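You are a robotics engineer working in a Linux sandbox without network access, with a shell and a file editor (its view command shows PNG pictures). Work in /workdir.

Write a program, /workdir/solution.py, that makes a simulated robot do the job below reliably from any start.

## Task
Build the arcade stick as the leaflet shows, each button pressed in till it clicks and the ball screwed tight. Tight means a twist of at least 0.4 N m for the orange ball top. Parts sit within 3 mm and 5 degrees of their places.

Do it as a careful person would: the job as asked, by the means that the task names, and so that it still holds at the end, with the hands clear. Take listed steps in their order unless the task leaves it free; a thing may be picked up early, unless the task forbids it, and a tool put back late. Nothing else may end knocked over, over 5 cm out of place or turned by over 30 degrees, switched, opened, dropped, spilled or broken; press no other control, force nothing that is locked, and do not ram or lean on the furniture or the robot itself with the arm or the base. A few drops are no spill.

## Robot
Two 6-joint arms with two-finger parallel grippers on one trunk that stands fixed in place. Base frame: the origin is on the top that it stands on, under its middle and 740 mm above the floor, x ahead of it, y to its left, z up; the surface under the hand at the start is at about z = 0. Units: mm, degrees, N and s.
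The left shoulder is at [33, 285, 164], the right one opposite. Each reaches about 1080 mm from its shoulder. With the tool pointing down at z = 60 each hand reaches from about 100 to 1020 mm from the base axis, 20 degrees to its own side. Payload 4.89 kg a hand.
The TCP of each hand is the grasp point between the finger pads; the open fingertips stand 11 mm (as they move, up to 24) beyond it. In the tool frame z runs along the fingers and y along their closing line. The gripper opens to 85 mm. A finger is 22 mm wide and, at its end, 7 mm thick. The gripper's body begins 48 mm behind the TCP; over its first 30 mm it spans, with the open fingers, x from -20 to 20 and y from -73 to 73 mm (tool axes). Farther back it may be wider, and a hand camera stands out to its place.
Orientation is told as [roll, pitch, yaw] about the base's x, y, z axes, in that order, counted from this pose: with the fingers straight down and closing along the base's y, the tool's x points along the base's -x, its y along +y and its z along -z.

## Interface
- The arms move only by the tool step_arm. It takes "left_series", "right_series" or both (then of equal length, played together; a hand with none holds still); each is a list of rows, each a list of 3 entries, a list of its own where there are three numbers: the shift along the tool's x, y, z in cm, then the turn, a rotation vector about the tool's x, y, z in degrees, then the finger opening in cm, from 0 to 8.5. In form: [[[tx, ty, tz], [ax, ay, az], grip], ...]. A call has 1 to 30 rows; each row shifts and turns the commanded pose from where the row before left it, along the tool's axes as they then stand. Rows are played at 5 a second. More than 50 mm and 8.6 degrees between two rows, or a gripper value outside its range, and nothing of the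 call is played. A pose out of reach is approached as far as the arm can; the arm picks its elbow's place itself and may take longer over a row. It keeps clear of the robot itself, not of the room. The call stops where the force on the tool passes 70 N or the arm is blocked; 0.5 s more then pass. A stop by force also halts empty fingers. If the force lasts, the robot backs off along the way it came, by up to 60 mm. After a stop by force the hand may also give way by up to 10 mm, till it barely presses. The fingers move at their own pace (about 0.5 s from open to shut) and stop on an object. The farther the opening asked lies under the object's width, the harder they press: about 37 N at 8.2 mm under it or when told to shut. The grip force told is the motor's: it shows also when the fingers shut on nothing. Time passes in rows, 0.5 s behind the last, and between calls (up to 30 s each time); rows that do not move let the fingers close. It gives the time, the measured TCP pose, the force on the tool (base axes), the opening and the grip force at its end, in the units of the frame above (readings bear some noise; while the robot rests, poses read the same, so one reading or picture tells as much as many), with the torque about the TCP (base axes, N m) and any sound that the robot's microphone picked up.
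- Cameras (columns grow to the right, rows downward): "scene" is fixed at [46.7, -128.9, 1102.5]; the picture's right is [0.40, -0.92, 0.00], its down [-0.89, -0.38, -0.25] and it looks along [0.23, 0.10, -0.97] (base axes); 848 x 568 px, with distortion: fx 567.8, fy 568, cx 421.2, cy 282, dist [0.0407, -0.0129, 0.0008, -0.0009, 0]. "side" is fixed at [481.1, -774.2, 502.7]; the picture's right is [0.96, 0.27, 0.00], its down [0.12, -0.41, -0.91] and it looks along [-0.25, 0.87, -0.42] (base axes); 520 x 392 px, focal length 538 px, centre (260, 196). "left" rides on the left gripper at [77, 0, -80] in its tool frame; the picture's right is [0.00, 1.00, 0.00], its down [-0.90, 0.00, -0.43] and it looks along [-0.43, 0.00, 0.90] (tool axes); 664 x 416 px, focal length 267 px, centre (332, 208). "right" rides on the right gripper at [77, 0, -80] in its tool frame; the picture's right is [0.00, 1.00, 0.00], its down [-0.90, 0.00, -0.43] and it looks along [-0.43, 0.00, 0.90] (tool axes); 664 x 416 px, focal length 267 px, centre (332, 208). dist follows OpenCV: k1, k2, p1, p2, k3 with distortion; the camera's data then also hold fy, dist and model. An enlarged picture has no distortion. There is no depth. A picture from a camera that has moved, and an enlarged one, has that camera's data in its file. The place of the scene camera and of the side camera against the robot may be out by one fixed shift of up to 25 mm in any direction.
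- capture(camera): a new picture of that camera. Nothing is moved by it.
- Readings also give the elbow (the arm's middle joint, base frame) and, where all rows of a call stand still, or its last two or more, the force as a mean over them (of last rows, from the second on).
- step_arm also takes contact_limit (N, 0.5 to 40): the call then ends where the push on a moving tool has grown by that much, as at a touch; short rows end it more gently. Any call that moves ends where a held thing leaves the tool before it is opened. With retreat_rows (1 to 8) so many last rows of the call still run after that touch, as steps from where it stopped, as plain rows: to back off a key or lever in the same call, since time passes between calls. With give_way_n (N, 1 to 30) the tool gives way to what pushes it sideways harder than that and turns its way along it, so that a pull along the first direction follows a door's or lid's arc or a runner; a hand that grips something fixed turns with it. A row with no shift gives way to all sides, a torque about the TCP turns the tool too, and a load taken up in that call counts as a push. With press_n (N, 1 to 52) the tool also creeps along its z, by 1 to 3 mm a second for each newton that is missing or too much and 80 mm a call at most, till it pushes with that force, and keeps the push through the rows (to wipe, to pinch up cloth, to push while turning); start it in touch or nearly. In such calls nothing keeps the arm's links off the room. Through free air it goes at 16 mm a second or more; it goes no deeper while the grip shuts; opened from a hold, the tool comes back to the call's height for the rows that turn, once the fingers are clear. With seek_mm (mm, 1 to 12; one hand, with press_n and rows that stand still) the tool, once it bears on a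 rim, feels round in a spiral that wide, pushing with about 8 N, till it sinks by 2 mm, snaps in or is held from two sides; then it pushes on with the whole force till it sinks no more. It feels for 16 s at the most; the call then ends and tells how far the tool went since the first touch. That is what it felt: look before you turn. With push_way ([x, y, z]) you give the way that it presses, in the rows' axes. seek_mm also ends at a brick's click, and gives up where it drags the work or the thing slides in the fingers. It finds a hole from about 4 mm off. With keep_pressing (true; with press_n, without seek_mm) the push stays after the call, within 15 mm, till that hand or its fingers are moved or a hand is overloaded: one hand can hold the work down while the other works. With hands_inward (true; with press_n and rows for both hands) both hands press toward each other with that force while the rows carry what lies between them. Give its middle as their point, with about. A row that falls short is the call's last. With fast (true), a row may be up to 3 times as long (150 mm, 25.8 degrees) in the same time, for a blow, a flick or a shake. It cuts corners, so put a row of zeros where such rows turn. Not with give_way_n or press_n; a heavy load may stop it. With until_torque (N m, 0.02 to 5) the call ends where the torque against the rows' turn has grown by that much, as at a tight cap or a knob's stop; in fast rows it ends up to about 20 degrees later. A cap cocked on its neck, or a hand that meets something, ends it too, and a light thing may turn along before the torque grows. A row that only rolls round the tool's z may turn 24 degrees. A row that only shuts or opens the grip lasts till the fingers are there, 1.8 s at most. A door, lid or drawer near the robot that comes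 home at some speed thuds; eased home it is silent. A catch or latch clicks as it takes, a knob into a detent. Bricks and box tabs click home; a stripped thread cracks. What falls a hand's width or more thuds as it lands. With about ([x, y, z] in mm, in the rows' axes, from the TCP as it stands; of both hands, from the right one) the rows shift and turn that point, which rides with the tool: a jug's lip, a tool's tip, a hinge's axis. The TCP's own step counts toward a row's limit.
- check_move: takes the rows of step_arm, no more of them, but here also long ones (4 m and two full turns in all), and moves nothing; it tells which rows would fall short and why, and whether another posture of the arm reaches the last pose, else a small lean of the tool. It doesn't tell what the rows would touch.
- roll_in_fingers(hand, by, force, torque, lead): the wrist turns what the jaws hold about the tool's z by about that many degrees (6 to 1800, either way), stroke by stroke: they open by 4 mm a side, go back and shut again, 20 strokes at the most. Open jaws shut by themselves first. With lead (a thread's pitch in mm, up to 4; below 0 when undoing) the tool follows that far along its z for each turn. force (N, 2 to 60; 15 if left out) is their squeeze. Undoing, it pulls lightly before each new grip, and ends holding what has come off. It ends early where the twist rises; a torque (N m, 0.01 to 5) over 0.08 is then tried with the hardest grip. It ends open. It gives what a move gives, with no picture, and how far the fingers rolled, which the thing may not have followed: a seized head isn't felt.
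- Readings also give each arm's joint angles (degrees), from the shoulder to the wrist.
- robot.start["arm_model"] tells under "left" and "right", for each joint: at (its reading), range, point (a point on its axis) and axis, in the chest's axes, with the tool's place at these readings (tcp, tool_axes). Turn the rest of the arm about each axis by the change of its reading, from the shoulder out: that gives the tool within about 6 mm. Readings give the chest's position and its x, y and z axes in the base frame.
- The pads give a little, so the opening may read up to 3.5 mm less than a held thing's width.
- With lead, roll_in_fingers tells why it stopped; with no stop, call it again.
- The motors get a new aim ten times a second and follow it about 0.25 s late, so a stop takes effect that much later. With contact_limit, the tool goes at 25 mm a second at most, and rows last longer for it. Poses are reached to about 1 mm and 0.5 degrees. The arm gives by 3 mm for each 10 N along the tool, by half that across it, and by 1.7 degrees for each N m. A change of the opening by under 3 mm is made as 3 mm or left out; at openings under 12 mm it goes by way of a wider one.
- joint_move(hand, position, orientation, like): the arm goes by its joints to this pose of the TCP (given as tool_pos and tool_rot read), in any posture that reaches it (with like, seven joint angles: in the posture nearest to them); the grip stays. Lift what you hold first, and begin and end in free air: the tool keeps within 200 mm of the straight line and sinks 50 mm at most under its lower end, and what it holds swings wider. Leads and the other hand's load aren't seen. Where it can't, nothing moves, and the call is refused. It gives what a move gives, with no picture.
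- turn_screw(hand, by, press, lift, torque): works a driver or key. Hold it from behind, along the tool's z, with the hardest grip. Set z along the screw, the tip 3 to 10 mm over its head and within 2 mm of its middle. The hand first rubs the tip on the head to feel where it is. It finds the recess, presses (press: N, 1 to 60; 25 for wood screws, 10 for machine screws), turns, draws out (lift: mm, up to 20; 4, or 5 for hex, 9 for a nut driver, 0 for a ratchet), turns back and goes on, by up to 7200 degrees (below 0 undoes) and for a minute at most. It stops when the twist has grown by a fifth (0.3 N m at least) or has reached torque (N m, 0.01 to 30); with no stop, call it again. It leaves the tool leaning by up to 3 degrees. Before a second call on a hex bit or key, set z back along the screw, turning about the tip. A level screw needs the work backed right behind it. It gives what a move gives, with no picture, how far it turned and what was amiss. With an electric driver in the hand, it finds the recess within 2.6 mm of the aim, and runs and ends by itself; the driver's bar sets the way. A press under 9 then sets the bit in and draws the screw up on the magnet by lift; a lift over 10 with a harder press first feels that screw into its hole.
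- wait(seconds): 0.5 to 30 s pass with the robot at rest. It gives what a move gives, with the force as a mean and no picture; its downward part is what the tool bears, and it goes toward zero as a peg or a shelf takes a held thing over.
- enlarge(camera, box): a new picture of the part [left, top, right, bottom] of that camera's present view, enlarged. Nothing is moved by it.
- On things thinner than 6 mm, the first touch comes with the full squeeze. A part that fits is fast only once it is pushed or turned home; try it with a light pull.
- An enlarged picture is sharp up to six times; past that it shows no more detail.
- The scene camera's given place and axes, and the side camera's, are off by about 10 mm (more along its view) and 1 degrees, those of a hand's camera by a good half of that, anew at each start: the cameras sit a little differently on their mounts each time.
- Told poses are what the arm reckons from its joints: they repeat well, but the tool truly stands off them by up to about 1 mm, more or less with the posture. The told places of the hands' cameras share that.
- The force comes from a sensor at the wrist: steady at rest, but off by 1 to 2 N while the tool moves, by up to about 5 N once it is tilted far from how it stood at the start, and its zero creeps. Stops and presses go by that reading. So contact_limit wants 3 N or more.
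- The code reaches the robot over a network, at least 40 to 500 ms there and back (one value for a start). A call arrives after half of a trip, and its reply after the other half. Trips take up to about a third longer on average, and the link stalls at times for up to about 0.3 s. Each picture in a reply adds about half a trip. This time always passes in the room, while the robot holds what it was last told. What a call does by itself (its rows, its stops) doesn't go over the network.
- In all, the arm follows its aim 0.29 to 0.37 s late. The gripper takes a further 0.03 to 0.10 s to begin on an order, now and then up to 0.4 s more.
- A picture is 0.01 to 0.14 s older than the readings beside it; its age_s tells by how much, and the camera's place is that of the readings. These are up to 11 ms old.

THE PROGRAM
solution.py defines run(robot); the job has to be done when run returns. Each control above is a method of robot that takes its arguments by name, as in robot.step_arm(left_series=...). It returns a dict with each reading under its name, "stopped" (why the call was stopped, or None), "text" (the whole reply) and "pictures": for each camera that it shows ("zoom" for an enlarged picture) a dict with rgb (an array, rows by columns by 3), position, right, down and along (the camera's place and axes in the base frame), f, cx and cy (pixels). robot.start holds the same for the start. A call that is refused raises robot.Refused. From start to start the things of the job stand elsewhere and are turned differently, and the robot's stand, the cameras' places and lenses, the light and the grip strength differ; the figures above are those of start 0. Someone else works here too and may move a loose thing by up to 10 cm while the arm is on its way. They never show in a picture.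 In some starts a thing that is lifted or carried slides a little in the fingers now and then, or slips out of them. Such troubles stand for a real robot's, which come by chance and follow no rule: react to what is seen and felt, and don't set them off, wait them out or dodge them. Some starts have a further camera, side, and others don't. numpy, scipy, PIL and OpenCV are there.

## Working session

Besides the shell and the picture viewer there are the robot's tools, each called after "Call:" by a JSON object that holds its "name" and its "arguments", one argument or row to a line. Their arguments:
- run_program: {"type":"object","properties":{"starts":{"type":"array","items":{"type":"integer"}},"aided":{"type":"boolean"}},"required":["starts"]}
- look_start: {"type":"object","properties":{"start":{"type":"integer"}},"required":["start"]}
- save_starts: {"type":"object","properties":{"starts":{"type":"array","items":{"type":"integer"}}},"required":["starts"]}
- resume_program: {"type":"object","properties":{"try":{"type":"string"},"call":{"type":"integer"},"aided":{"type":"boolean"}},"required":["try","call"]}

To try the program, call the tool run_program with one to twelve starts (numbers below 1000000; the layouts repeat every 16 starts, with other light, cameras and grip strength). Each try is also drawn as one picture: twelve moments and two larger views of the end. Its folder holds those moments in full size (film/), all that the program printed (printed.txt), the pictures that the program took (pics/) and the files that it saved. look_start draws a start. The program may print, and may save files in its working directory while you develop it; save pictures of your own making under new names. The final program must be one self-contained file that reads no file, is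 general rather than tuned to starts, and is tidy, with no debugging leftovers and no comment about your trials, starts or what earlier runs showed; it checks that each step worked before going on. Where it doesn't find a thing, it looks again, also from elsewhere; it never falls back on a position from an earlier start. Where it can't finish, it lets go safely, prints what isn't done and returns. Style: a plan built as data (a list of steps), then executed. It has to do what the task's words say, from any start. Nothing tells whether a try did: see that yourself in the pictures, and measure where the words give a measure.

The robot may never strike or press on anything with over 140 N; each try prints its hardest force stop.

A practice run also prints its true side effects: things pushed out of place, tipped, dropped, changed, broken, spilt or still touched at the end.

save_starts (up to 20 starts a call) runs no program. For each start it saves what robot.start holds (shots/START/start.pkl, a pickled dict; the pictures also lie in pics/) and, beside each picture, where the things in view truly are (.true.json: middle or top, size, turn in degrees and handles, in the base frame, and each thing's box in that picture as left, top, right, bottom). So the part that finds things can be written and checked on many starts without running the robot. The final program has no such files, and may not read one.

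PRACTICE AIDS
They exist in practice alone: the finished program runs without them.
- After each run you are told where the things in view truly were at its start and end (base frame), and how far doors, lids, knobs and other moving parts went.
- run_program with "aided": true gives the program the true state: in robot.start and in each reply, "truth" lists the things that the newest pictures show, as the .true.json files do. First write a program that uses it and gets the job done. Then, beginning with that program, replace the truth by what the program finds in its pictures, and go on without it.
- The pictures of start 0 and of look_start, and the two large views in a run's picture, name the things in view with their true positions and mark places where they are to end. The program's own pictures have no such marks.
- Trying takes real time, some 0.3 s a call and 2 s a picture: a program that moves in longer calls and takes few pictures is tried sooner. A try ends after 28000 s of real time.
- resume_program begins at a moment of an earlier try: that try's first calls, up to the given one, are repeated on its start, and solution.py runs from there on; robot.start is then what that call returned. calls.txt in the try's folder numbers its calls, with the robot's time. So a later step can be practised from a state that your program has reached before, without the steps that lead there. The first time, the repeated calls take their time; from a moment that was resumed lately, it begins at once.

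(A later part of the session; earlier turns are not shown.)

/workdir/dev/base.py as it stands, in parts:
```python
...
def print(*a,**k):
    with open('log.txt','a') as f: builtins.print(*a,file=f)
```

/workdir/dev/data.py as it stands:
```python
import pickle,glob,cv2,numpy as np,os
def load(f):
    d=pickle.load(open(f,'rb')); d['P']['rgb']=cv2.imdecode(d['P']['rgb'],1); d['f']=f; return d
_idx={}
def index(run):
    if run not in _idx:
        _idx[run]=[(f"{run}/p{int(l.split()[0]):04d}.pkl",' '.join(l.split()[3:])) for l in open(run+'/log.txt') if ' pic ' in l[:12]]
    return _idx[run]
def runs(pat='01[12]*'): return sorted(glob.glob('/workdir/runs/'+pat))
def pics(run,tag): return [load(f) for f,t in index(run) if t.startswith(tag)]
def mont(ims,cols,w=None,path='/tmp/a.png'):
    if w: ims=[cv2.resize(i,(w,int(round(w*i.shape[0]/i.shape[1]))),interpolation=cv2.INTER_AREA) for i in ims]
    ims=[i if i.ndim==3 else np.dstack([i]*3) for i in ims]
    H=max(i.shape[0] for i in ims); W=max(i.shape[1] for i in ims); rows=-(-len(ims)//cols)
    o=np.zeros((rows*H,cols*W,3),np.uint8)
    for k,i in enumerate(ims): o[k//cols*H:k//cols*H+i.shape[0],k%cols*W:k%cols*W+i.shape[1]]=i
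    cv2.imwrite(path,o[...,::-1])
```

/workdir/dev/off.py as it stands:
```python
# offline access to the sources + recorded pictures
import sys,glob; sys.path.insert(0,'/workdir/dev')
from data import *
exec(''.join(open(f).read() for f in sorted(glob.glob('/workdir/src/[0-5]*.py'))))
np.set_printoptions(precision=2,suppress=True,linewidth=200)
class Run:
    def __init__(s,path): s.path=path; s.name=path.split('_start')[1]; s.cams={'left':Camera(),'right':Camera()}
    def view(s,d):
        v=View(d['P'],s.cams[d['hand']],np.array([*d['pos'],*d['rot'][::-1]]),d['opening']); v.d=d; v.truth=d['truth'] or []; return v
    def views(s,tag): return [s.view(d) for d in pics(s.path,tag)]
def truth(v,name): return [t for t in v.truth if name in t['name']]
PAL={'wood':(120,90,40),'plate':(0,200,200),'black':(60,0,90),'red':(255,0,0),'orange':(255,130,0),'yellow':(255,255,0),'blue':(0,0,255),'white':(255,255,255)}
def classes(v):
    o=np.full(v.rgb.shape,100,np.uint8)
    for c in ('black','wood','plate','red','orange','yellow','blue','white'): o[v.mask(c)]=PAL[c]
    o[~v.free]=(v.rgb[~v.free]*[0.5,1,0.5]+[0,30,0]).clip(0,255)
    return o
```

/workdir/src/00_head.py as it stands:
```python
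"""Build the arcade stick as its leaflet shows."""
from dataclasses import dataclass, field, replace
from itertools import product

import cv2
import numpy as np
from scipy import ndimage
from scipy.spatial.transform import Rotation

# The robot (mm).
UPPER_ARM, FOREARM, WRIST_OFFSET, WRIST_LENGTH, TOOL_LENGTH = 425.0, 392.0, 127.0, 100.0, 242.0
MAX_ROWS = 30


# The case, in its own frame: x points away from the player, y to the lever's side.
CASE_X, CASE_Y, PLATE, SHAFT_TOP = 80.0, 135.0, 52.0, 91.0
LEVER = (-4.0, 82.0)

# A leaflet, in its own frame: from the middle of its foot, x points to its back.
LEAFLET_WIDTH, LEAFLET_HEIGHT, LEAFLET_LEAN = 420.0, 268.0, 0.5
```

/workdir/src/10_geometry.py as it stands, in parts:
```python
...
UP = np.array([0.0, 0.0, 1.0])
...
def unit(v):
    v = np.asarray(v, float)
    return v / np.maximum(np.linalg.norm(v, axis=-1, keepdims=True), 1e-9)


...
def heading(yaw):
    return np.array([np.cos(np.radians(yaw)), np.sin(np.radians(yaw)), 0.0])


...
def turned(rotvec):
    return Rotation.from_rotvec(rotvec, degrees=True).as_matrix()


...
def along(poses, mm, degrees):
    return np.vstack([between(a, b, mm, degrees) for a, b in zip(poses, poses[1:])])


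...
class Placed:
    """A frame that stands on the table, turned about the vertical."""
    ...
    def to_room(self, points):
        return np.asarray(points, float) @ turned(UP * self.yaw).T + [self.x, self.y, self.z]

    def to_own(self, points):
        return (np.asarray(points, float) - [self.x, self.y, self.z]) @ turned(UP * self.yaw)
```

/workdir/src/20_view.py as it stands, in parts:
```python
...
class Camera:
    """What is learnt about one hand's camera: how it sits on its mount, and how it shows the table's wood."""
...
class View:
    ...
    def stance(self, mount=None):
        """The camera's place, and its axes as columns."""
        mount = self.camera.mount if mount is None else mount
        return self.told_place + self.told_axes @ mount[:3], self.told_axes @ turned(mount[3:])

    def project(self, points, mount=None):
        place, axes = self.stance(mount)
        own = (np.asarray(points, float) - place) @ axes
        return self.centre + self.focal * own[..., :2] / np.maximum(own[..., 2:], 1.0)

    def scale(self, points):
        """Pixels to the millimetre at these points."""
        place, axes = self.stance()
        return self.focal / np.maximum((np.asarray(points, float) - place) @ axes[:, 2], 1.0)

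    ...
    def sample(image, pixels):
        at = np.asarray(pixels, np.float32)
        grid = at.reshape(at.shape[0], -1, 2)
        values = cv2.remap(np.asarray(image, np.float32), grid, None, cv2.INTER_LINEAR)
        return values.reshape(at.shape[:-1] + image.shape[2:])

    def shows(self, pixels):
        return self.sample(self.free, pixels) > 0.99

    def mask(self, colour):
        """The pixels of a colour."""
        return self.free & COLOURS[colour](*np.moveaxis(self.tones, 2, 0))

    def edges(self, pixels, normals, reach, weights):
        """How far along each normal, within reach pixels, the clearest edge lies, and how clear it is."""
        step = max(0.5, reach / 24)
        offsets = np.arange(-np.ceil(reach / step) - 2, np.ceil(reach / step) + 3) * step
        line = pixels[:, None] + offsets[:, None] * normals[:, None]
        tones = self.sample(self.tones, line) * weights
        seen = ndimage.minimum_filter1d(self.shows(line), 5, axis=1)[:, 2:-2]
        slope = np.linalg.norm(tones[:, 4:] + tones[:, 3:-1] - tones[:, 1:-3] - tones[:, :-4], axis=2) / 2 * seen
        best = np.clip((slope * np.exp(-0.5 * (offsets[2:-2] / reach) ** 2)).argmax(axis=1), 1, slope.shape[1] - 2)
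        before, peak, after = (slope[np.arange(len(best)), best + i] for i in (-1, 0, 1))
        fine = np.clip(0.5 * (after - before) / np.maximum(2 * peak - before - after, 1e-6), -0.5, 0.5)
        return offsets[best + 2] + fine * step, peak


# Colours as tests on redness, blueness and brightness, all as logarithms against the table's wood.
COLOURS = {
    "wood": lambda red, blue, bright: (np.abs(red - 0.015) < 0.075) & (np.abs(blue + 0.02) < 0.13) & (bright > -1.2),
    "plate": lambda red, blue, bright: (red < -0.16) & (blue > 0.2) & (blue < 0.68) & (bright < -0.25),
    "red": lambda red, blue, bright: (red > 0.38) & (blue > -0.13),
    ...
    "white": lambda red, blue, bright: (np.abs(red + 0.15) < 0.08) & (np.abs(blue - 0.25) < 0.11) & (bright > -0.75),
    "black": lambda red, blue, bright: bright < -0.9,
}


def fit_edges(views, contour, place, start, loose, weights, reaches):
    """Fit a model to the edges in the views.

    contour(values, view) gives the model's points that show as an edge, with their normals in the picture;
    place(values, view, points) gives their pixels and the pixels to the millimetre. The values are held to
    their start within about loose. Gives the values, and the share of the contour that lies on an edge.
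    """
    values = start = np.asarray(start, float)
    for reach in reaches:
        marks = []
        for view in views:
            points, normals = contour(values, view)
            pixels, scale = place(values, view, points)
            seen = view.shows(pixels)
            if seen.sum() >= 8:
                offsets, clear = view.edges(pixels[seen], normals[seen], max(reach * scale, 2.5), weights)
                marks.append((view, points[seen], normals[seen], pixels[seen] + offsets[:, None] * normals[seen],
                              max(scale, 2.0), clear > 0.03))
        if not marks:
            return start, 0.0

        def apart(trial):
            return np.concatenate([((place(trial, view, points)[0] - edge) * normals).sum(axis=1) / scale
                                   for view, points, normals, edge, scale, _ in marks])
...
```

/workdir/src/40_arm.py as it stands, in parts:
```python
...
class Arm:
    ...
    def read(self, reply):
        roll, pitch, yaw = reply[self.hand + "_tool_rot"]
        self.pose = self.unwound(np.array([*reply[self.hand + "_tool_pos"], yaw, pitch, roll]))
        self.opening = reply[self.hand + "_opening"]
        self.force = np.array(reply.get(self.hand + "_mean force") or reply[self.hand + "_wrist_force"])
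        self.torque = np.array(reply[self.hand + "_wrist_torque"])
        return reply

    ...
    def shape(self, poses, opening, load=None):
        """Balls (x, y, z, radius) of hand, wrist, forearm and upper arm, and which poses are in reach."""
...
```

View /tmp/a.png

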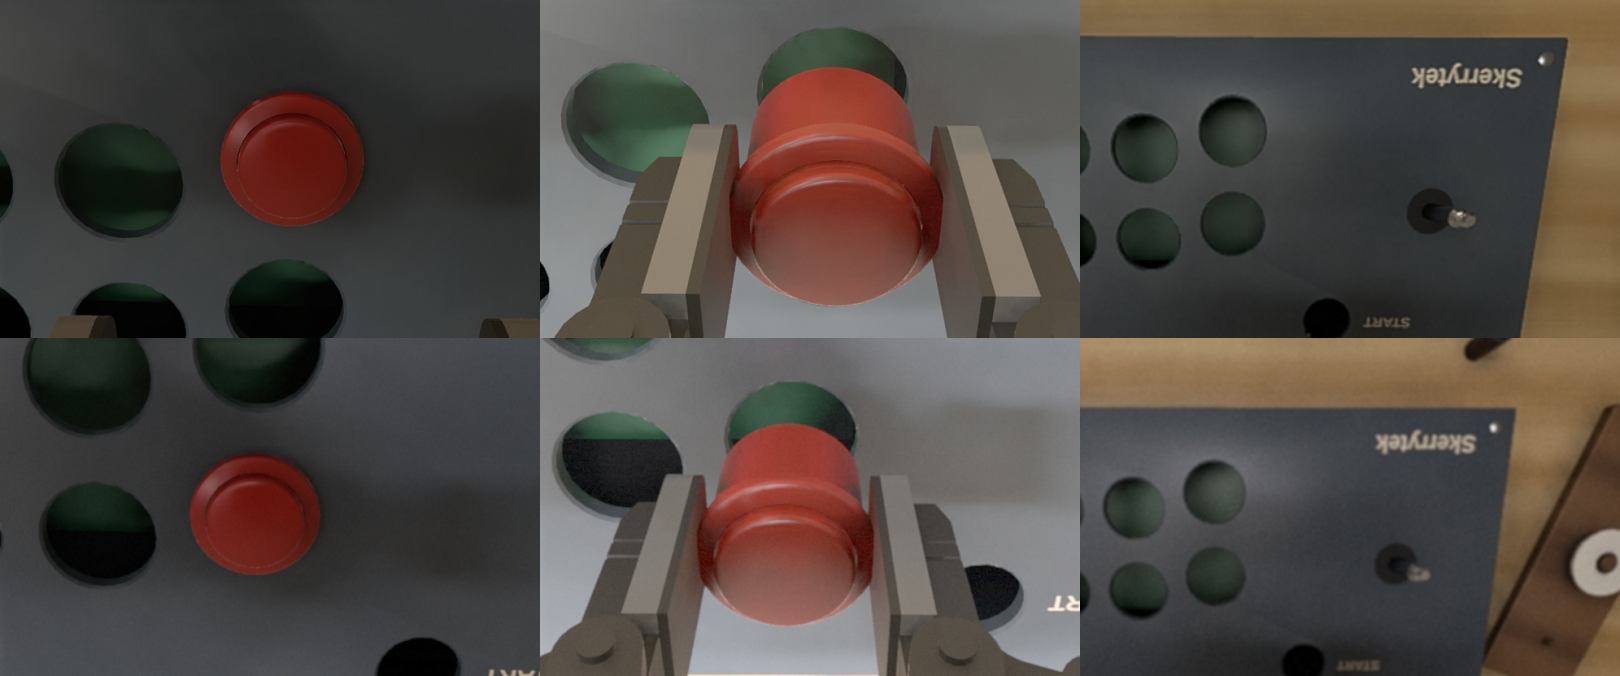

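```bash
cd /workdir && python3 - <<'EOF'
s=open('src/00_head.py').read()
s=s.replace("""LEVER = (-4.0, 82.0)
""","""PLATE_THICKNESS = 3.0
LEVER = (-4.0, 82.0)
HOLES = {(3.0, -12.0): 15.0, (-40.0, -12.0): 15.0, (11.0, -53.0): 15.0, (-32.0, -53.0): 15.0,
         (11.0, -94.0): 15.0, (-32.0, -94.0): 15.0, (52.0, 36.0): 12.0}
""")
open('src/00_head.py','w').write(s)
EOF
cat > src/25_case.py <<'EOF'
# ---------------------------------------------------------------- the case and the leaflets

CELL = 3.0
GRID = np.stack(np.meshgrid(np.arange(-90, 750, CELL), np.arange(-720, 720, CELL), indexing="ij"), axis=-1)
CASE_WEIGHTS = (1.0, 1.0, 0.5)


def from_above(views, colour, z):
    """For each cell of the grid at level z: the share of the views that show the colour there, and their count."""
    points = np.dstack([GRID, np.full(GRID.shape[:2], z)])
    hits, count = np.zeros((2, *GRID.shape[:2]))
    for view in views:
        pixels = view.project(points)
        seen = view.shows(pixels) & (np.linalg.norm(points - view.stance()[0], axis=2) < 1.7 * view.stance()[0][2])
        hits += seen * view.sample(view.mask(colour), pixels)
        count += seen
    return hits / np.maximum(count, 1), count


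def matches(layers, pattern, radius, yaws):
    """How well a pattern fits the layers at each cell, at its best yaw, and that yaw."""
    span = np.arange(-(radius // CELL), radius // CELL + 1) * CELL
    cells = np.stack(np.meshgrid(span, span, [0.0], indexing="ij"), axis=-1)[:, :, 0]
    best, best_yaw = np.full(GRID.shape[:2], -np.inf), np.zeros(GRID.shape[:2])
    for yaw in yaws:
        x, y, _ = np.moveaxis(Placed(0, 0, yaw).to_own(cells), -1, 0)
        score = sum(cv2.filter2D(np.float32(layer), -1, np.float32(weights), borderType=cv2.BORDER_CONSTANT)
                    for layer, weights in zip(layers, pattern(x, y)))
        best_yaw[score > best] = yaw
        best = np.maximum(best, score)
    return best, best_yaw


def share(mask):
    return mask / mask.sum()


def spot_case(views):
    """Roughly where the case stands: a dark oblong with its holes, or None."""
    def pattern(x, y):
        out = np.maximum(np.abs(x) - CASE_X, np.abs(y) - CASE_Y)
        holes = sum(share(np.hypot(x - u, y - v) < radius - 2) - share(np.hypot(x + u, y + v) < radius - 2)
                    for (u, v), radius in HOLES.items())
        return [0.5 * share(out < 0) + 0.5 * share((out < 0) & (out > -15)) - share((out > 0) & (out < 15))
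                - 0.05 * holes]

    score, yaw = matches([from_above(views, "plate", PLATE)[0]], pattern, 180, range(-180, 180, 3))
    best = np.unravel_index(score.argmax(), score.shape)
    return Placed(*GRID[best], yaw[best]) if score[best] > 0.5 else None


def spot_leaflets(views):
    """Where leaflets stand: by the long straight foot where paper meets the table."""
    def pattern(x, y):
        side = np.abs(y) - LEAFLET_WIDTH / 2
        front, back = share((side < 0) & (x < 0) & (x > -12)), share((side < 0) & (x > 0) & (x < 12))
        ends = share((side > 0) & (side < 30) & (np.abs(x) < 9))
        return [0.5 * front - back + 0.15 * ends, 0.5 * back - front - 0.15 * ends]

    layers = [from_above(views, colour, 0.0)[0] for colour in ("wood", "white")]
    score, yaw = matches(layers, pattern, 250, np.arange(-30, 31, 1.5))
    leaflets = []
    while score.max() > 0.3:
        best = np.unravel_index(score.argmax(), score.shape)
        leaflets.append(Placed(*GRID[best], yaw[best]))
        score[np.abs(GRID[..., 1] - GRID[best][1]) < 0.9 * LEAFLET_WIDTH] = 0
    return leaflets


def case_edges(case, view, holes):
    """Points on the plate's outline and on the rims of the open holes, with their normals in the picture."""
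    eye, half = case.to_own(view.stance()[0]), (CASE_X, CASE_Y)
    points, ways = [], []
    for axis, sign in product((0, 1), (1, -1)):
        if not -3 < sign * eye[axis] - half[axis] < 40:
            way = np.eye(3)[1 - axis]
            run = np.arange(4 - half[1 - axis], half[1 - axis] - 3, 3)[:, None]
            points.append(sign * half[axis] * np.eye(3)[axis] + PLATE * UP + run * way)
            ways.append(np.tile(way, (len(run), 1)))
    spokes = np.array([heading(angle) for angle in range(0, 360, 15)])
    for hole in holes:
        rim = (*hole, PLATE) + HOLES[hole] * spokes
        rim[((eye - rim) * spokes).sum(axis=1) < 0, 2] -= PLATE_THICKNESS
        points.append(rim)
        ways.append(np.cross(UP, spokes))
    points, ways = np.vstack(points), np.vstack(ways)
    run = unit(view.project(case.to_room(points + ways)) - view.project(case.to_room(points)))
    return points, run[:, ::-1] * (1, -1)


def fit_case(views, case, holes, reaches, camera=None):
    """The case's exact place and how well it fits; with a camera, that camera's mount is fitted along."""
    def place(values, view, points):
        points = Placed(*values[:3]).to_room(points)
        return view.project(points, values[3:] if camera else None), float(np.median(view.scale(points)))

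    def contour(values, view):
        return case_edges(Placed(*values[:3]), view, holes)

    start, loose = [case.x, case.y, case.yaw], [10, 10, 5]
    if camera:
        start, loose = [*start, *camera.mount], [*loose, 5, 5, 5, 0.7, 0.7, 0.7]
    values, fit = fit_edges(views, contour, place, start, loose, CASE_WEIGHTS, reaches)
    if camera and fit > 0.6:
        camera.mount, camera.calibrated = values[3:], True
    return Placed(*values[:3]), fit


EOF
cat > /tmp/t1.py <<'EOF'
exec(open('/workdir/dev/off.py').read())
import time
R=[Run(r) for r in runs()]; out={}
for r in R:
    t=time.time(); V=r.views('survey'); c=spot_case(V); t1=time.time()-t
    C=r.views('calib'); cam=r.cams['right']
    c2,q=fit_case(C[:3],c,HOLES,(16,12,8,4,2,1.2,1.2),cam)
    L=spot_leaflets(V)
    T={t['name']:t for v in V+C for t in v.truth}
    tl=[(*(np.array(t['centre'])-96*heading(t['yaw']+90))[:2].round(),t['yaw']+90) for n,t in T.items() if 'leaflet' in n]
    print(r.name,'%.1f'%t1,np.array([c.x,c.y,c.yaw]),np.array([c2.x,c2.y,c2.yaw]),'q%.2f'%q,cam.mount,'\n     ',np.array([(l.x,l.y,l.yaw) for l in L]).tolist(),np.array(tl).tolist())
    if len(C)>3:
        c3,q=fit_case(C[3:6],c2,[],(16,12,8,4,2,1.2,1.2),r.cams['left']); print('   left',np.array([c3.x,c3.y,c3.yaw]),'q%.2f'%q,r.cams['left'].mount)
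    out[r.path]=({k:vars(c) for k,c in r.cams.items()},(c2.x,c2.y,c2.yaw),[(l.x,l.y,l.yaw) for l in L])
pickle.dump(out,open('/tmp/cal.pkl','wb'))
EOF
python3 /tmp/t1.py
```

```text
0 0.8 [297.  87.   0.] [301.44  86.24  -0.3 ] q0.89 [-1.97  0.7   8.8  -0.07 -0.49 -0.05] 
      [[501.0, 18.0, 6.0], [513.0, -507.0, 0.0], [741.0, 558.0, 0.0]] [[497.0, 16.0, 6.0]]
1 0.8 [303. -21.   0.] [300.27 -16.11   0.19] q0.87 [ 2.19  1.3  -0.4  -0.47  0.13  0.01] 
      [[498.0, -60.0, 3.0], [738.0, 435.0, 0.0], [513.0, -609.0, 0.0]] [[495.0, -62.0, 3.0]]
   left [299.33 -15.72   0.68] q0.99 [  7.65   0.95 -11.77   0.22   0.26   0.18]
2 0.8 [297. -12.   0.] [298.73 -14.6    0.33] q0.91 [  3.3   -4.01 -17.04   0.23  -0.42  -0.35] 
      [[492.0, 123.0, -3.0], [510.0, -606.0, 0.0]] [[487.0, 116.0, -3.0]]
3 0.7 [291. -18.   0.] [299.32 -14.41   0.08] q0.87 [-2.6   3.18  6.15 -0.25 -0.7  -0.08] 
      [[486.0, 45.0, 0.0], [510.0, -606.0, 0.0]] [[483.0, 46.0, -1.0]]
   left [300.56 -14.16   0.02] q1.00 [ 0.14  0.85 10.92 -0.44  0.08  0.03]
10 0.8 [300. -12.   0.] [298.24 -14.76   0.5 ] q0.84 [ 3.22  0.45  9.43  0.09 -0.42 -0.06] 
      [[426.0, 45.0, 0.0], [510.0, -603.0, 0.0]] [[426.0, 41.0, 1.0]]
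   left [299.74 -14.     0.88] q0.98 [ 1.02 -1.6  -8.26  0.34  0.06  0.01]
13 0.8 [252.  39.   0.] [249.72  33.73  -0.03] q0.88 [  3.75  -4.64 -13.41   0.12  -0.16  -0.08] 
      [[477.0, 15.0, 0.0], [459.0, -558.0, 0.0], [687.0, 540.0, 0.0]] [[474.0, 17.0, 0.0]]
4 0.7 [300. -15.   0.] [302.   -14.86  -0.34] q0.88 [-2.27  2.51  5.17  0.28 -0.33 -0.18] 
      [[516.0, -99.0, 3.0], [741.0, 396.0, 0.0], [513.0, -609.0, 0.0]] [[509.0, -92.0, 2.0]]
5 0.8 [306. -12.   0.] [301.59 -14.8   -0.06] q0.88 [ 2.54 -1.19 -2.19  0.18  0.27  0.07] 
      [[504.0, 72.0, 0.0], [513.0, -609.0, 0.0]] [[497.0, 72.0, 0.0]]
   left [301.37 -14.57  -0.2 ] q0.99 [-4.06  1.3  -6.94 -0.26 -0.09  0.08]
6 0.8 [249. -21.   0.] [250.68 -15.54  -0.5 ] q0.91 [ 0.06  4.82  3.43 -0.11 -0.19 -0.1 ] 
      [[471.0, -27.0, 0.0], [462.0, -612.0, 0.0], [693.0, 477.0, 0.0]] [[467.0, -25.0, 1.0]]
   left [249.34 -15.01  -0.32] q1.00 [  0.82  -0.53 -16.58   0.6    0.09  -0.05]
7 0.8 [300.  -6.   0.] [300.16 -14.91  -0.34] q0.89 [-2.34 -2.31 -4.21  0.75  0.06  0.05] 
      [[507.0, -33.0, -4.5], [738.0, 444.0, 0.0], [510.0, -609.0, 0.0]] [[503.0, -38.0, -4.0]]
8 0.8 [306. -21.   0.] [300.83 -14.03  -0.16] q0.89 [ 1.19  1.95 -6.29 -0.45  0.52  0.05] 
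      [[516.0, -54.0, 1.5], [741.0, 441.0, 0.0], [513.0, -609.0, 0.0]] [[510.0, -52.0, 1.0]]
   left [301.52 -14.62   0.07] q1.00 [ 0.36 -1.79  1.07  0.21  0.21  0.11]
9 0.8 [297.  -9.   0.] [300.58 -16.1   -0.24] q0.89 [-1.87 -2.31  9.3   0.38 -0.59 -0.1 ] 
      [[483.0, -9.0, 0.0], [738.0, 510.0, 0.0], [510.0, -612.0, 0.0]] [[480.0, -8.0, 0.0]]
   left [299.8  -16.14   0.1 ] q0.97 [  1.63  -5.16 -13.2    0.06   0.07  -0.05]
```

```bash
cd /workdir && cat >> dev/off.py <<'EOF'
def calibrated(pat='01[12]*'):
    cal=pickle.load(open('/tmp/cal.pkl','rb')); R=[Run(r) for r in runs(pat)]
    for r in R:
        cams,c,L=cal[r.path]
        for k in cams: vars(r.cams[k]).update(cams[k])
        r.case=Placed(*c); r.leaflets=[Placed(*l) for l in L]
    return R
EOF
cat > /tmp/t2.py <<'EOF'
exec(open('/workdir/dev/off.py').read())
R=calibrated()
# per view: free pose from the outline only, then each hole's offset in the case frame
from collections import defaultdict
S=defaultdict(list); W=[]
for r in R:
    for v in r.views('calib')[:3]:
        cam=Camera(); cam.mount=v.camera.mount.copy(); old=v.camera; v.camera=cam
        def place(x,view,p):
            p=r.case.to_room(p); return view.project(p,x),float(np.median(view.scale(p)))
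        m,q=fit_edges([v],lambda x,view:case_edges(r.case,view,[]),place,cam.mount,[5,5,5,1,1,1],CASE_WEIGHTS,(3,1.5,1.2,1.2))
        cam.mount=m
        pts,nrm=case_edges(r.case,v,HOLES); n0=len(pts)-24*7
        for k,h in enumerate(HOLES):
            P=pts[n0+24*k:n0+24*k+24]; N=nrm[n0+24*k:n0+24*k+24]
            def place(x,view,p):
                s=unit((p-[*h,0])*[1,1,0]); p=r.case.to_room(p+[x[0],x[1],0]+x[2]*s+np.outer(p[:,2]<51,UP)*x[3]); return view.project(p),float(np.median(view.scale(p)))
            x,q=fit_edges([v],lambda x,view:(P,N),place,[0,0,0,0],[3,3,3,.01],CASE_WEIGHTS,(2,1.2,1.2))
            if q>0.6: S[h].append([*x,q])
for h in S: print(h,len(S[h]),np.median(S[h],axis=0),np.std(S[h],axis=0))
EOF
python3 /tmp/t2.py
```

```text
(3.0, -12.0) 36 [-0.05 -0.37  0.45  0.    1.  ] [0.21 0.3  0.32 0.   0.02]
(-40.0, -12.0) 36 [ 0.12 -0.06  0.34  0.    1.  ] [0.25 0.28 0.22 0.   0.03]
(11.0, -53.0) 36 [-0.13 -1.02  0.37  0.    1.  ] [0.25 0.29 0.17 0.   0.03]
(-32.0, -53.0) 36 [ 0.09 -0.82  0.45  0.    0.96] [0.25 0.4  0.23 0.   0.06]
(11.0, -94.0) 36 [ 0.12 -0.92 -0.31  0.    0.92] [0.22 0.54 0.21 0.   0.07]
(-32.0, -94.0) 36 [-0.05 -0.37 -0.33  0.    0.96] [0.18 0.66 0.23 0.   0.06]
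(52.0, 36.0) 36 [ 0.3  -0.03 -0.45 -0.    1.  ] [0.21 0.19 0.4  0.   0.02]
```

```bash
cd /workdir && python3 - <<'EOF'
s=open('src/20_view.py').read()
a=s.index("        best = np.clip((slope"); b=s.index("# Colours as tests")
s=s[:a]+'''        best = (slope * np.exp(-0.5 * (offsets[2:-2] / reach) ** 2)).argmax(axis=1)
        across = offsets[best + 2, None] + np.linspace(-3, 3, 13)
        colours = self.sample(self.rgb, pixels[:, None] + across[..., None] * normals[:, None])
        colours = colours - colours[:, :1]
        gone = (colours * colours[:, -1:]).sum(axis=2) / np.maximum((colours[:, -1:] ** 2).sum(axis=2), 1.0)
        return across[:, -1] + 0.25 - 0.5 * np.clip(gone, 0, 1).sum(axis=1), slope[np.arange(len(best)), best]


'''+s[b:]
s=s.replace("(blue < 0.68) & (bright < -0.25),","(blue < 0.68) & (np.abs(bright + 1) < 0.75),")
open('src/20_view.py','w').write(s)
EOF
cat > /tmp/t3.py <<'EOF'
exec(open('/workdir/dev/off.py').read())
R=calibrated()
for r in R:
    cam=r.cams['right']
    V=r.views('calib')[:3]; A=[v for v in r.views('after ')[:7]+r.views('survey') if v.camera is cam]
    for name,VV in (('c',V),('all',V+r.views('survey')[1:3])):
        def place(x,view,p):
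            c=Placed(*x[:3]); s=float(np.median(view.scale(c.to_room(p))))
            p=p+np.sign(p)*(np.abs(p)>[79.9,134.9,99])*x[9]/s
            return view.project(c.to_room(p),x[3:9]),s
        x,q=fit_edges(VV,lambda x,view:case_edges(Placed(*x[:3]),view,[]),place,[r.case.x,r.case.y,r.case.yaw,*cam.mount,0],[10,10,5,5,5,10,1,1,1,1 if name=='all' else .001],CASE_WEIGHTS,(4,2,1.2,1.2))
        print(r.name,name,x,'%.2f'%q)
EOF
python3 /tmp/t3.py
```

```text
0 c [301.58  86.36  -0.38  -2.27   1.34   9.54   0.07  -0.44   0.05  -0.  ] 1.00
0 all [301.55  86.37   0.03  -2.45   0.93   9.58  -0.02  -0.33  -0.35  -0.05] 1.00
1 c [300.34 -15.87   0.2    1.77   1.43   0.38  -0.43   0.22   0.04  -0.  ] 1.00
1 all [300.37 -15.9    0.06   1.87   1.73   0.54  -0.37   0.18   0.16  -0.05] 1.00
2 c [298.8  -14.47   0.66   2.76  -3.8  -16.35   0.28  -0.27  -0.65  -0.  ] 1.00
2 all [298.87 -14.25  -0.64   1.02  -4.52 -16.2    0.11  -0.04   0.71  -0.12] 0.99
3 c [299.36 -14.22   0.02  -3.17   3.03   6.84  -0.25  -0.58   0.03  -0.  ] 0.99
3 all [299.37 -14.29  -0.11  -2.91   2.82   6.97  -0.3   -0.66   0.13  -0.09] 1.00
10 c [298.24 -14.51   0.56   2.56   0.18  10.05   0.07  -0.26  -0.11  -0.  ] 1.00
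10 all [298.24 -14.51  -0.09   2.98   0.57  10.33   0.16  -0.45   0.52  -0.13] 1.00
13 c [249.82  33.8   -0.11   3.56  -4.15 -12.46   0.23  -0.13  -0.02  -0.  ] 0.98
13 all [249.77  33.78  -0.01   3.63  -4.51 -12.     0.17  -0.14  -0.12  -0.24] 0.99
4 c [302.03 -14.71  -0.15  -2.68   2.78   5.77   0.35  -0.21  -0.36  -0.  ] 0.98
4 all [302.04 -14.75  -0.01  -2.62   2.76   5.83   0.34  -0.2   -0.51  -0.03] 0.98
5 c [301.62 -14.61  -0.1    1.89  -1.14  -1.5    0.22   0.41   0.14  -0.  ] 0.99
5 all [301.64 -14.57  -0.06   1.65  -0.94  -1.45   0.26   0.47   0.11  -0.  ] 0.99
6 c [250.76 -15.41  -0.43  -0.35   5.14   4.21  -0.03  -0.09  -0.14  -0.  ] 0.99
6 all [250.78 -15.33  -0.09  -1.     5.02   4.18  -0.06   0.11  -0.43   0.  ] 1.00
7 c [300.17 -14.81  -0.41  -2.7   -2.28  -3.76   0.79   0.14   0.12  -0.  ] 1.00
7 all [300.16 -14.85   0.03  -2.51  -1.88  -3.6    0.87   0.14  -0.33  -0.06] 1.00
8 c [300.9  -13.83  -0.06   0.44   2.21  -5.38  -0.36   0.7   -0.01  -0.  ] 1.00
8 all [300.88 -13.83   0.08   0.5    2.16  -5.22  -0.36   0.7   -0.16  -0.09] 1.00
9 c [300.58 -15.89  -0.2   -2.43  -2.45   9.84   0.37  -0.45  -0.11  -0.  ] 0.99
9 all [300.6  -15.99  -0.04  -2.12  -2.44   9.85   0.37  -0.5   -0.29   0.01] 0.99
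```

```bash
cd /workdir && python3 - <<'EOF'
s=open('src/25_case.py').read()
a=s.index("def case_edges"); b=s.index("def fit_case")
s=s[:a]+'''def case_edges(case, view):
    """Points on the plate's outline, with their normals in the picture; a thin strip of wall would blur an edge."""
    eye, half = case.to_own(view.stance()[0]), (CASE_X, CASE_Y)
    points, ways = [np.zeros((0, 3))], [np.zeros((0, 3))]
    for axis, sign in product((0, 1), (1, -1)):
        if not -3 < sign * eye[axis] - half[axis] < 25:
            way = np.eye(3)[1 - axis]
            run = np.arange(4 - half[1 - axis], half[1 - axis] - 3, 3)[:, None]
            points.append(sign * half[axis] * np.eye(3)[axis] + PLATE * UP + run * way)
            ways.append(np.tile(way, (len(run), 1)))
    points, ways = np.vstack(points), np.vstack(ways)
    run = unit(view.project(case.to_room(points + ways)) - view.project(case.to_room(points)))
    return points, run[:, ::-1] * (1, -1)


'''+s[b:]
s=s.replace("def fit_case(views, case, holes, reaches","def fit_case(views, case, reaches").replace("view, holes)","view)")
s=s.replace("5, 5, 5, 0.7","5, 5, 10, 0.7")
open('src/25_case.py','w').write(s)
s=open('src/00_head.py').read().replace("PLATE_THICKNESS = 3.0\n","")
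open('src/00_head.py','w').write(s)
EOF
cat > src/30_parts.py <<'EOF'
# ---------------------------------------------------------------- the parts

@dataclass(frozen=True)
class Kind:
    """A kind of part: a round thing made of convex pieces, each a run of (radius, height over its middle)."""
    name: str
    colour: str
    pieces: tuple
    weights: tuple = (1.0, 1.0, 0.15)

    @property
    def rings(self):
        return np.vstack(self.pieces)

    @property
    def width(self):
        return 2 * self.rings[:, 0].max()

    def extent(self, axis, way):
        """How far the part reaches from its middle along a direction."""
        lean = np.clip(axis @ way, -1, 1)
        return float((self.rings @ (np.sqrt(1 - lean ** 2), lean)).max())


def button(name, colour, radius, weights=(1.0, 1.0, 0.15)):
    body = ((radius - 1.85, -15), (radius - 1.85, 7))
    flange = ((radius, 7), (radius, 9), (radius - 3, 10.5))
    cap = ((radius - 4.5, 10), (radius - 4.5, 13.3), (radius - 6, 14.3), (radius / 3, 15))
    return Kind(name, colour, (body, flange, cap), weights)


BALL_RADIUS, BALL_FLAT = 17.5, 15.5
RED, YELLOW, BLUE = (button(colour + " button", colour, 16.5) for colour in ("red", "yellow", "blue"))
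WHITE = button("white button", "white", 13.5, (1.5, 1.5, 0.3))
SLEEVE = Kind("sleeve", "black", (((6, -15), (6, 15)),), (0.0, 0.0, 0.7))
WASHER = Kind("washer", "white", (((19, -1), (19, 1)),), (1.5, 1.5, 0.3))
BALL = Kind("ball top", "orange", (tuple((BALL_RADIUS * np.cos(angle), BALL_RADIUS * np.sin(angle)) for angle in
                                         np.linspace(-np.arcsin(BALL_FLAT / BALL_RADIUS), np.pi / 2, 20)),))
SPOKES = np.array([heading(angle)[:2] for angle in range(0, 360, 6)])


@dataclass
class Part:
    """A part as it was seen: its middle, the way its top points, and how well that fits the pictures."""
    kind: Kind
    middle: np.ndarray
    axis: np.ndarray = field(default_factory=UP.copy)
    fit: float = 0.0

    @property
    def axes(self):
        side = unit(np.cross(self.axis, np.eye(3)[np.abs(self.axis).argmin()]))
        return np.column_stack([side, np.cross(self.axis, side), self.axis])

    @property
    def bottom(self):
        return self.middle[2] - self.kind.extent(self.axis, -UP)

    def hulls(self, view, axes=None):
        """For each piece, the corners of its outline in a view: in the part's own frame, and in pixels."""
        for piece in self.kind.pieces:
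            own = np.vstack([np.column_stack([radius * SPOKES, np.full(len(SPOKES), z)]) for radius, z in piece])
            pixels = np.float32(view.project(self.middle + own @ (self.axes if axes is None else axes).T))
            corners = cv2.convexHull(pixels, returnPoints=False)[:, 0]
            yield own[corners], pixels[corners]

    def outline(self, view, axes):
        """Points all round the part's outline in a view, in its own frame, and their normals in the picture."""
        hulls, points, normals = list(self.hulls(view, axes)), [], []
        step = max(0.8 * view.scale(self.middle), 1.0)
        for own, pixels in hulls:
            own, pixels = np.vstack([own, own[:1]]), np.vstack([pixels, pixels[:1]])
            way = np.concatenate([[0], np.cumsum(np.linalg.norm(np.diff(pixels, axis=0), axis=1))])
            stops = np.arange(0, way[-1], step)
            own, pixels = (np.column_stack([np.interp(stops, way, c) for c in a.T]) for a in (own, pixels))
            run = unit(np.roll(pixels, -1, axis=0) - np.roll(pixels, 1, axis=0))
            bare = [sum(cv2.pointPolygonTest(hull, tuple(pixel), True) > -step / 2 for _, hull in hulls) < 2
                    for pixel in pixels]
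            points.append(own[bare])
            normals.append(run[bare, ::-1] * (1, -1))
        return np.vstack(points), np.vstack(normals)

    def shadow(self, view):
        """The pixels that the part covers."""
        covered = np.zeros(view.free.shape, np.uint8)
        for _, pixels in self.hulls(view):
            cv2.fillConvexPoly(covered, np.round(pixels).astype(np.int32), 1)
        return covered > 0

    def fitted(self, views, reaches, shift=(6.0, 6.0, 6.0), lean=0.01):
        """The part as the views show it, free to shift (mm) and to lean (degrees) by about so much."""
        own_axes = self.axes

        def axes(values):
            return own_axes @ turned([*values[3:], 0])

        def contour(values, view):
            return replace(self, middle=values[:3]).outline(view, axes(values))

        def place(values, view, points):
            return view.project(values[:3] + points @ axes(values).T), float(view.scale(values[:3]))

        values, fit = fit_edges(views, contour, place, [*self.middle, 0, 0], [*shift, lean, lean],
                                self.kind.weights, reaches)
        return Part(self.kind, values[:3], axes(values)[:, 2], fit)


EOF
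cat > /tmp/t1.py <<'EOF'
exec(open('/workdir/dev/off.py').read())
R=[Run(r) for r in runs()]; out={}
for r in R:
    V=r.views('survey'); c=spot_case(V)
    C=r.views('calib'); cam=r.cams['right']
    c2,q=fit_case(C[:3]+V[1:3],c,(16,12,8,4,2,1.2,1.2),cam)
    L=spot_leaflets(V)
    print(r.name,np.array([c2.x,c2.y,c2.yaw]),'q%.2f'%q,end=' ')
    if len(C)>3:
        c3,q=fit_case(C[3:6],c2,(16,12,8,4,2,1.2,1.2),r.cams['left']); print('left q%.2f'%q,end=' ')
    out[r.path]=({k:vars(c) for k,c in r.cams.items()},(c2.x,c2.y,c2.yaw),[(l.x,l.y,l.yaw) for l in L])
pickle.dump(out,open('/tmp/cal.pkl','wb'))
EOF
python3 /tmp/t1.py
cat >> dev/off.py <<'EOF'
KINDS={'red':RED,'yellow':YELLOW,'blue':BLUE,'white':WHITE,'sleeve':SLEEVE,'washer':WASHER,'ball':BALL}
def true_part(v,n):
    ts=truth(v,n)
    if not ts: return None
    t=min(ts,key=lambda t:np.linalg.norm(v.project(t['centre'])-(332,208)))
    if np.linalg.norm(v.project(t['centre'])-(332,208))>130: return None
    p=Part(KINDS[n],np.array(t['centre'],float)-(UP*1.0 if n=='ball' else 0)); p.tilt=t['tilt']; return p
def draw(v,p,gam=0.7):
    im=np.ascontiguousarray((255*(v.rgb/255)**gam).astype(np.uint8))
    if p is None: return im
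    pts,_=p.outline(v,p.axes); px=v.project(p.middle+pts@p.axes.T)
    for q,s in zip(px,v.shows(px)): cv2.circle(im,(int(round(q[0]*8)),int(round(q[1]*8))),10,(0,255,0) if s else (255,0,255),-1,cv2.LINE_AA,3)
    cv2.putText(im,'%.2f'%p.fit,(5,30),0,1,(255,255,255),2); return im
EOF
cat > /tmp/t4.py <<'EOF'
exec(open('/workdir/dev/off.py').read())
import time
R=calibrated(); ims=[]
from collections import defaultdict
S=defaultdict(list); t=time.time(); n_=0
for r in R:
    for n in KINDS:
        for a in r.views('lookzoom '+n)[:2]:
            b=[load(f) for f,t in index(r.path) if f>a.d['f'] and t.startswith('pregrasp')][0]; b=r.view(b)
            p=true_part(a,n); p2=true_part(b,n)
            if p is None or p2 is None or np.linalg.norm(p.middle-p2.middle)>2 or p.tilt>5: continue
            f=p.fitted([a,b],(5,3,1.5,1)); g=p.fitted([b],(5,3,1.5,1),(6,6,.01)); h=p.fitted([a],(5,3,1.5,1),(6,6,.01));k=p.fitted([b],(5,3,1.5,1))
            S[n].append([*(f.middle-p.middle),f.fit,*(g.middle-h.middle)[:2],g.fit,h.fit,k.middle[2]-p.middle[2]])
            if r is R[1]: ims.append(draw(b,g))
for n in S: print(n,len(S[n]),np.mean(S[n],axis=0),np.std(S[n],axis=0),np.min(S[n],axis=0)[[3,6,7]])
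print(time.time()-t)
mont([i[20:400,130:530] for i in ims[::1]],5,320)
EOF
python3 /tmp/t4.py
```

```text
0 [301.55  86.38   0.02] q1.00 1 [300.38 -15.89   0.06] q1.00 left q0.99 2 [298.88 -14.26  -0.63] q1.00 3 [299.38 -14.29  -0.11] q1.00 left q1.00 10 [298.25 -14.5   -0.09] q0.99 left q0.99 13 [249.79  33.76  -0.  ] q0.95 4 [302.04 -14.76  -0.01] q0.98 5 [301.64 -14.57  -0.06] q0.99 left q0.99 6 [250.78 -15.32  -0.1 ] q1.00 left q1.00 7 [300.17 -14.85   0.02] q1.00 8 [300.9  -13.82   0.08] q1.00 left q0.99 9 [300.59 -15.99  -0.05] q0.99 left q0.99 red 21 [-0.03  0.05  1.61  0.94  0.69 -0.17  0.96  1.    0.61] [0.94 0.95 0.36 0.1  0.86 0.49 0.03 0.   0.22] [0.58 0.9  0.99]
yellow 21 [ 0.38  0.08  1.54  0.93  1.   -0.19  0.93  1.    0.58] [1.01 0.79 0.22 0.1  0.25 0.52 0.02 0.   0.17] [0.61 0.89 1.  ]
blue 19 [ 0.43  0.09  1.53  0.96  0.71 -0.16  0.95  1.    0.69] [1.16 0.85 0.27 0.05 0.62 0.58 0.05 0.   0.19] [0.77 0.82 1.  ]
white 12 [ 0.31 -0.11  1.63  0.94  0.81 -0.15  0.86  1.    0.96] [1.12 0.97 0.27 0.1  0.56 0.6  0.05 0.   0.38] [0.62 0.79 1.  ]
sleeve 11 [ 0.49 -0.11  0.76  0.9   1.28 -0.06  1.    0.55  2.35] [1.16 0.79 0.74 0.12 2.13 1.16 0.   0.28 0.23] [0.61 0.99 0.17]
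washer 12 [ 0.18  0.2   1.2   0.97  0.48 -0.2   0.9   1.    1.72] [1.09 0.81 0.23 0.09 0.16 0.4  0.11 0.   0.3 ] [0.67 0.74 1.  ]
ball 11 [ 0.35  0.32  0.74  0.93  0.51 -0.15  0.97  0.99  0.64] [1.34 0.94 0.41 0.13 0.27 0.48 0.03 0.01 0.52] [0.52 0.92 0.96]
11.2781503200531
```

View /tmp/a.png

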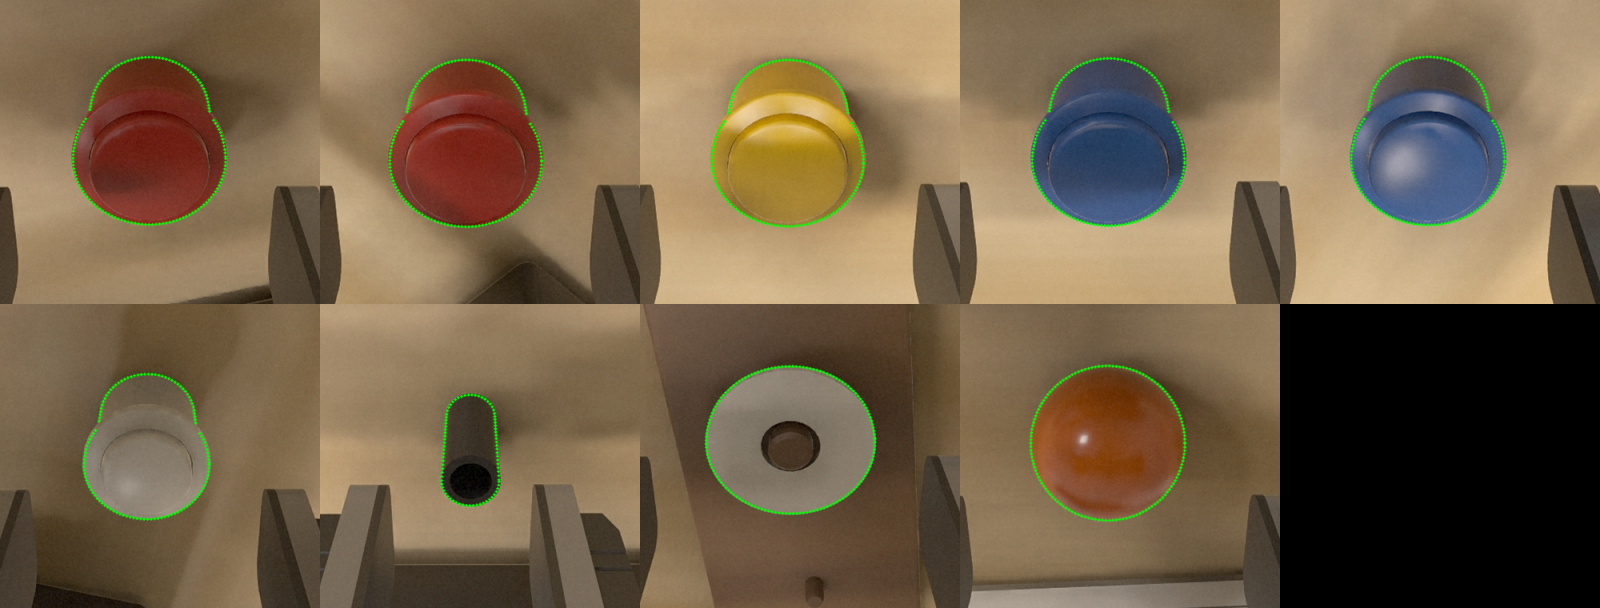

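```bash
cd /workdir && cat > /tmp/t3.py <<'EOF'
exec(open('/workdir/dev/off.py').read())
R=calibrated()
for r in R:
    cam=r.cams['right']
    VV=r.views('calib')[:3]+r.views('survey')[1:3]+[v for v in r.views('hover red')+r.views('after red') if v.camera is cam]
    def place(x,view,p):
        c=Placed(*x[:3]); s=float(np.median(view.scale(c.to_room(p))))
        p=p+np.sign(p)*(np.abs(p)>[79.9,134.9,99])*[x[9],x[10],0]
        return view.project(c.to_room(p),x[3:9]),s
    x,q=fit_edges(VV,lambda x,view:case_edges(Placed(*x[:3]),view),place,[r.case.x,r.case.y,r.case.yaw,*cam.mount,0,0],[10,10,5,5,5,10,1,1,1,2,2],CASE_WEIGHTS,(4,2,1.2,1.2))
    print(r.name,x[3:9]-cam.mount,x[9:],'%.2f'%q)
print([t for t in VV[0].truth if 'case' in t['name'] or 'washer' in t['name'] or 'peg' in t['name']])
EOF
python3 /tmp/t3.py
```

```text
0 [ 0.43  1.38  0.41  0.24 -0.11 -0.01] [-0.05 -0.04] 0.94
1 [ 0.01  0.69  0.01  0.11 -0.01  0.04] [0.02 0.24] 0.96
2 [ 0.71  1.73  0.58  0.3  -0.14 -0.11] [-0.07  0.03] 0.91
3 [ 0.32  1.1   0.61  0.18 -0.08  0.  ] [-0.14 -0.09] 0.93
10 [ 0.21  0.51  0.59  0.11 -0.05 -0.02] [-0.19 -0.14] 0.92
13 [ 0.21  1.06  0.81  0.18 -0.06  0.01] [-0.25 -0.08] 0.90
4 [ 0.25  0.83  0.67  0.17 -0.06  0.01] [-0.18 -0.17] 0.92
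5 [ 0.41  1.54  0.38  0.28 -0.1   0.02] [-0.   -0.01] 0.97
6 [ 0.36  1.58  0.2   0.3  -0.09  0.01] [0.04 0.21] 0.97
7 [-0.15  0.23 -0.    0.03  0.03  0.01] [0.01 0.06] 0.95
8 [ 0.23  1.38  0.2   0.25 -0.07  0.04] [0.01 0.06] 0.96
9 [ 0.26  0.7   0.57  0.14 -0.06  0.02] [-0.14 -0.07] 0.93
[{'name': 'dust washer', 'centre': [302.0, 264.0, 23.0], 'size': [38.0, 38.0, 2.0], 'yaw': -62.0, 'tilt': 0, 'foot_top_z': [22.0, 24.0]}, {'name': 'arcade stick case', 'centre': [300.0, -15.0, 46.0], 'size': [270.0, 160.0, 91.0], 'yaw': -90.0, 'tilt': 0, 'foot_top_z': [0.0, 91.0]}, {'name': 'peg board', 'centre': [302.0, 264.0, 13.0], 'size': [60.0, 170.0, 26.0], 'yaw': -62.0, 'tilt': 0, 'foot_top_z': [0.0, 26.0]}]
```

```bash
cd /workdir && python3 - <<'EOF'
s=open('src/20_view.py').read()
s=s.replace("def edges(self, pixels, normals, reach, weights):","def edges(self, pixels, normals, reach, contrasts):")
s=s.replace('''the clearest edge lies, and how clear it is."""''','''the clearest edge lies, and how clear it is.

        Each of the contrasts is a way in which the tones may change across the edge, going outward.
        """''')
s=s.replace("tones = self.sample(self.tones, line) * weights","tones = self.sample(self.tones, line) @ np.transpose(contrasts)")
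s=s.replace("slope = np.linalg.norm(tones[:, 4:] + tones[:, 3:-1] - tones[:, 1:-3] - tones[:, :-4], axis=2) / 2 * seen","slope = (tones[:, 4:] + tones[:, 3:-1] - tones[:, 1:-3] - tones[:, :-4]).max(axis=2) / 2 * seen")
s=s.replace("loose, weights, reaches","loose, contrasts, reaches").replace("2.5), weights)","2.5), contrasts)")
open('src/20_view.py','w').write(s)
s=open('src/25_case.py').read()
s=s.replace("CASE_WEIGHTS = (1.0, 1.0, 0.5)","CASE_CONTRASTS = ((0.7, -0.7, 0.4), (0.0, 0.0, -0.3))").replace("CASE_WEIGHTS","CASE_CONTRASTS")
s=s.replace("+ PLATE * UP + run * way","+ PLATE_EDGE * UP + run * way")
s=s.replace("            way = np.eye(3)[1 - axis]\n","            way = np.cross(UP, sign * np.eye(3)[axis])\n")
s=s.replace("return points, run[:, ::-1] * (1, -1)","return points, run[:, ::-1] * (-1, 1)")
open('src/25_case.py','w').write(s)
s=open('src/00_head.py').read()
s=s.replace("CASE_X, CASE_Y, PLATE, SHAFT_TOP = 80.0, 135.0, 52.0, 91.0","CASE_X, CASE_Y, PLATE_EDGE, PLATE, SHAFT_TOP = 80.0, 135.0, 50.8, 52.0, 91.0")
open('src/00_head.py','w').write(s)
s=open('src/30_parts.py').read()
s=s.replace("    weights: tuple = (1.0, 1.0, 0.15)\n","").replace("self.kind.weights","CONTRASTS[self.kind.colour]")
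s=s.replace(", weights=(1.0, 1.0, 0.15)","").replace("cap), weights)","cap))").replace(", (1.5, 1.5, 0.3))",")").replace(", (0.0, 0.0, 0.7))",")")
open('src/30_parts.py','w').write(s)
s=open('src/20_view.py').read()
s=s.replace('''bright < -0.9,
}
''','''bright < -0.9,
}
# How those three change from a part of a colour to what lies around it.
CONTRASTS = {"red": ((-1, 0, 0),), "orange": ((-1, 0.3, 0),), "yellow": ((0, 1, 0),), "blue": ((0.7, -0.7, 0),),
             "white": ((1.2, -1.2, 0), (-0.7, 0.7, -0.5)), "black": ((0, 0, 0.7),)}
''')
open('src/20_view.py','w').write(s)
EOF
python3 /tmp/t1.py; python3 /tmp/t4.py
```

```text
0 [301.55  86.37   0.02] q1.00 1 [300.38 -15.9    0.06] q1.00 left q0.98 2 [298.89 -14.27  -0.63] q1.00 3 [299.38 -14.3   -0.1 ] q1.00 left q1.00 10 [298.25 -14.51  -0.09] q1.00 left q0.99 13 [249.79  33.76  -0.  ] q0.95 4 [302.04 -14.76  -0.01] q0.98 5 [301.64 -14.58  -0.06] q1.00 left q0.99 6 [250.79 -15.32  -0.1 ] q1.00 left q1.00 7 [300.16 -14.84   0.03] q0.99 8 [300.9  -13.83   0.08] q1.00 left q1.00 9 [300.6  -16.    -0.04] q0.99 left q0.99 red 21 [-0.07  0.06  0.8   0.91  0.34 -0.17  0.99  1.   -0.56] [0.95 0.95 0.37 0.1  0.54 0.43 0.01 0.   0.22] [0.62 0.98 1.  ]
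yellow 21 [ 0.33  0.09  0.71  0.89  0.51 -0.16  0.98  1.   -0.58] [1.01 0.79 0.23 0.09 0.21 0.43 0.02 0.   0.17] [0.62 0.93 1.  ]
blue 19 [ 0.41  0.09  0.7   0.92  0.34 -0.05  0.98  1.   -0.49] [1.14 0.84 0.27 0.06 0.41 0.35 0.04 0.   0.19] [0.71 0.81 1.  ]
white 12 [ 0.27 -0.1   0.83  0.92  0.45 -0.13  0.94  1.   -0.2 ] [1.13 0.96 0.26 0.08 0.32 0.43 0.03 0.   0.38] [0.65 0.88 1.  ]
sleeve 11 [ 0.58 -0.1  -0.19  0.89  0.82 -0.08  1.    0.57  1.19] [1.16 0.79 1.34 0.12 2.13 1.13 0.   0.28 0.22] [0.6  0.99 0.13]
washer 12 [ 0.15  0.2   0.38  0.97  0.17 -0.17  1.    1.    0.56] [1.09 0.81 0.24 0.09 0.16 0.38 0.   0.   0.3 ] [0.67 1.   1.  ]
ball 11 [ 0.32  0.31 -0.08  0.91  0.13 -0.1   0.95  0.99 -1.08] [1.33 0.94 0.37 0.14 0.2  0.46 0.06 0.02 2.04] [0.52 0.82 0.95]
10.194527626037598
```

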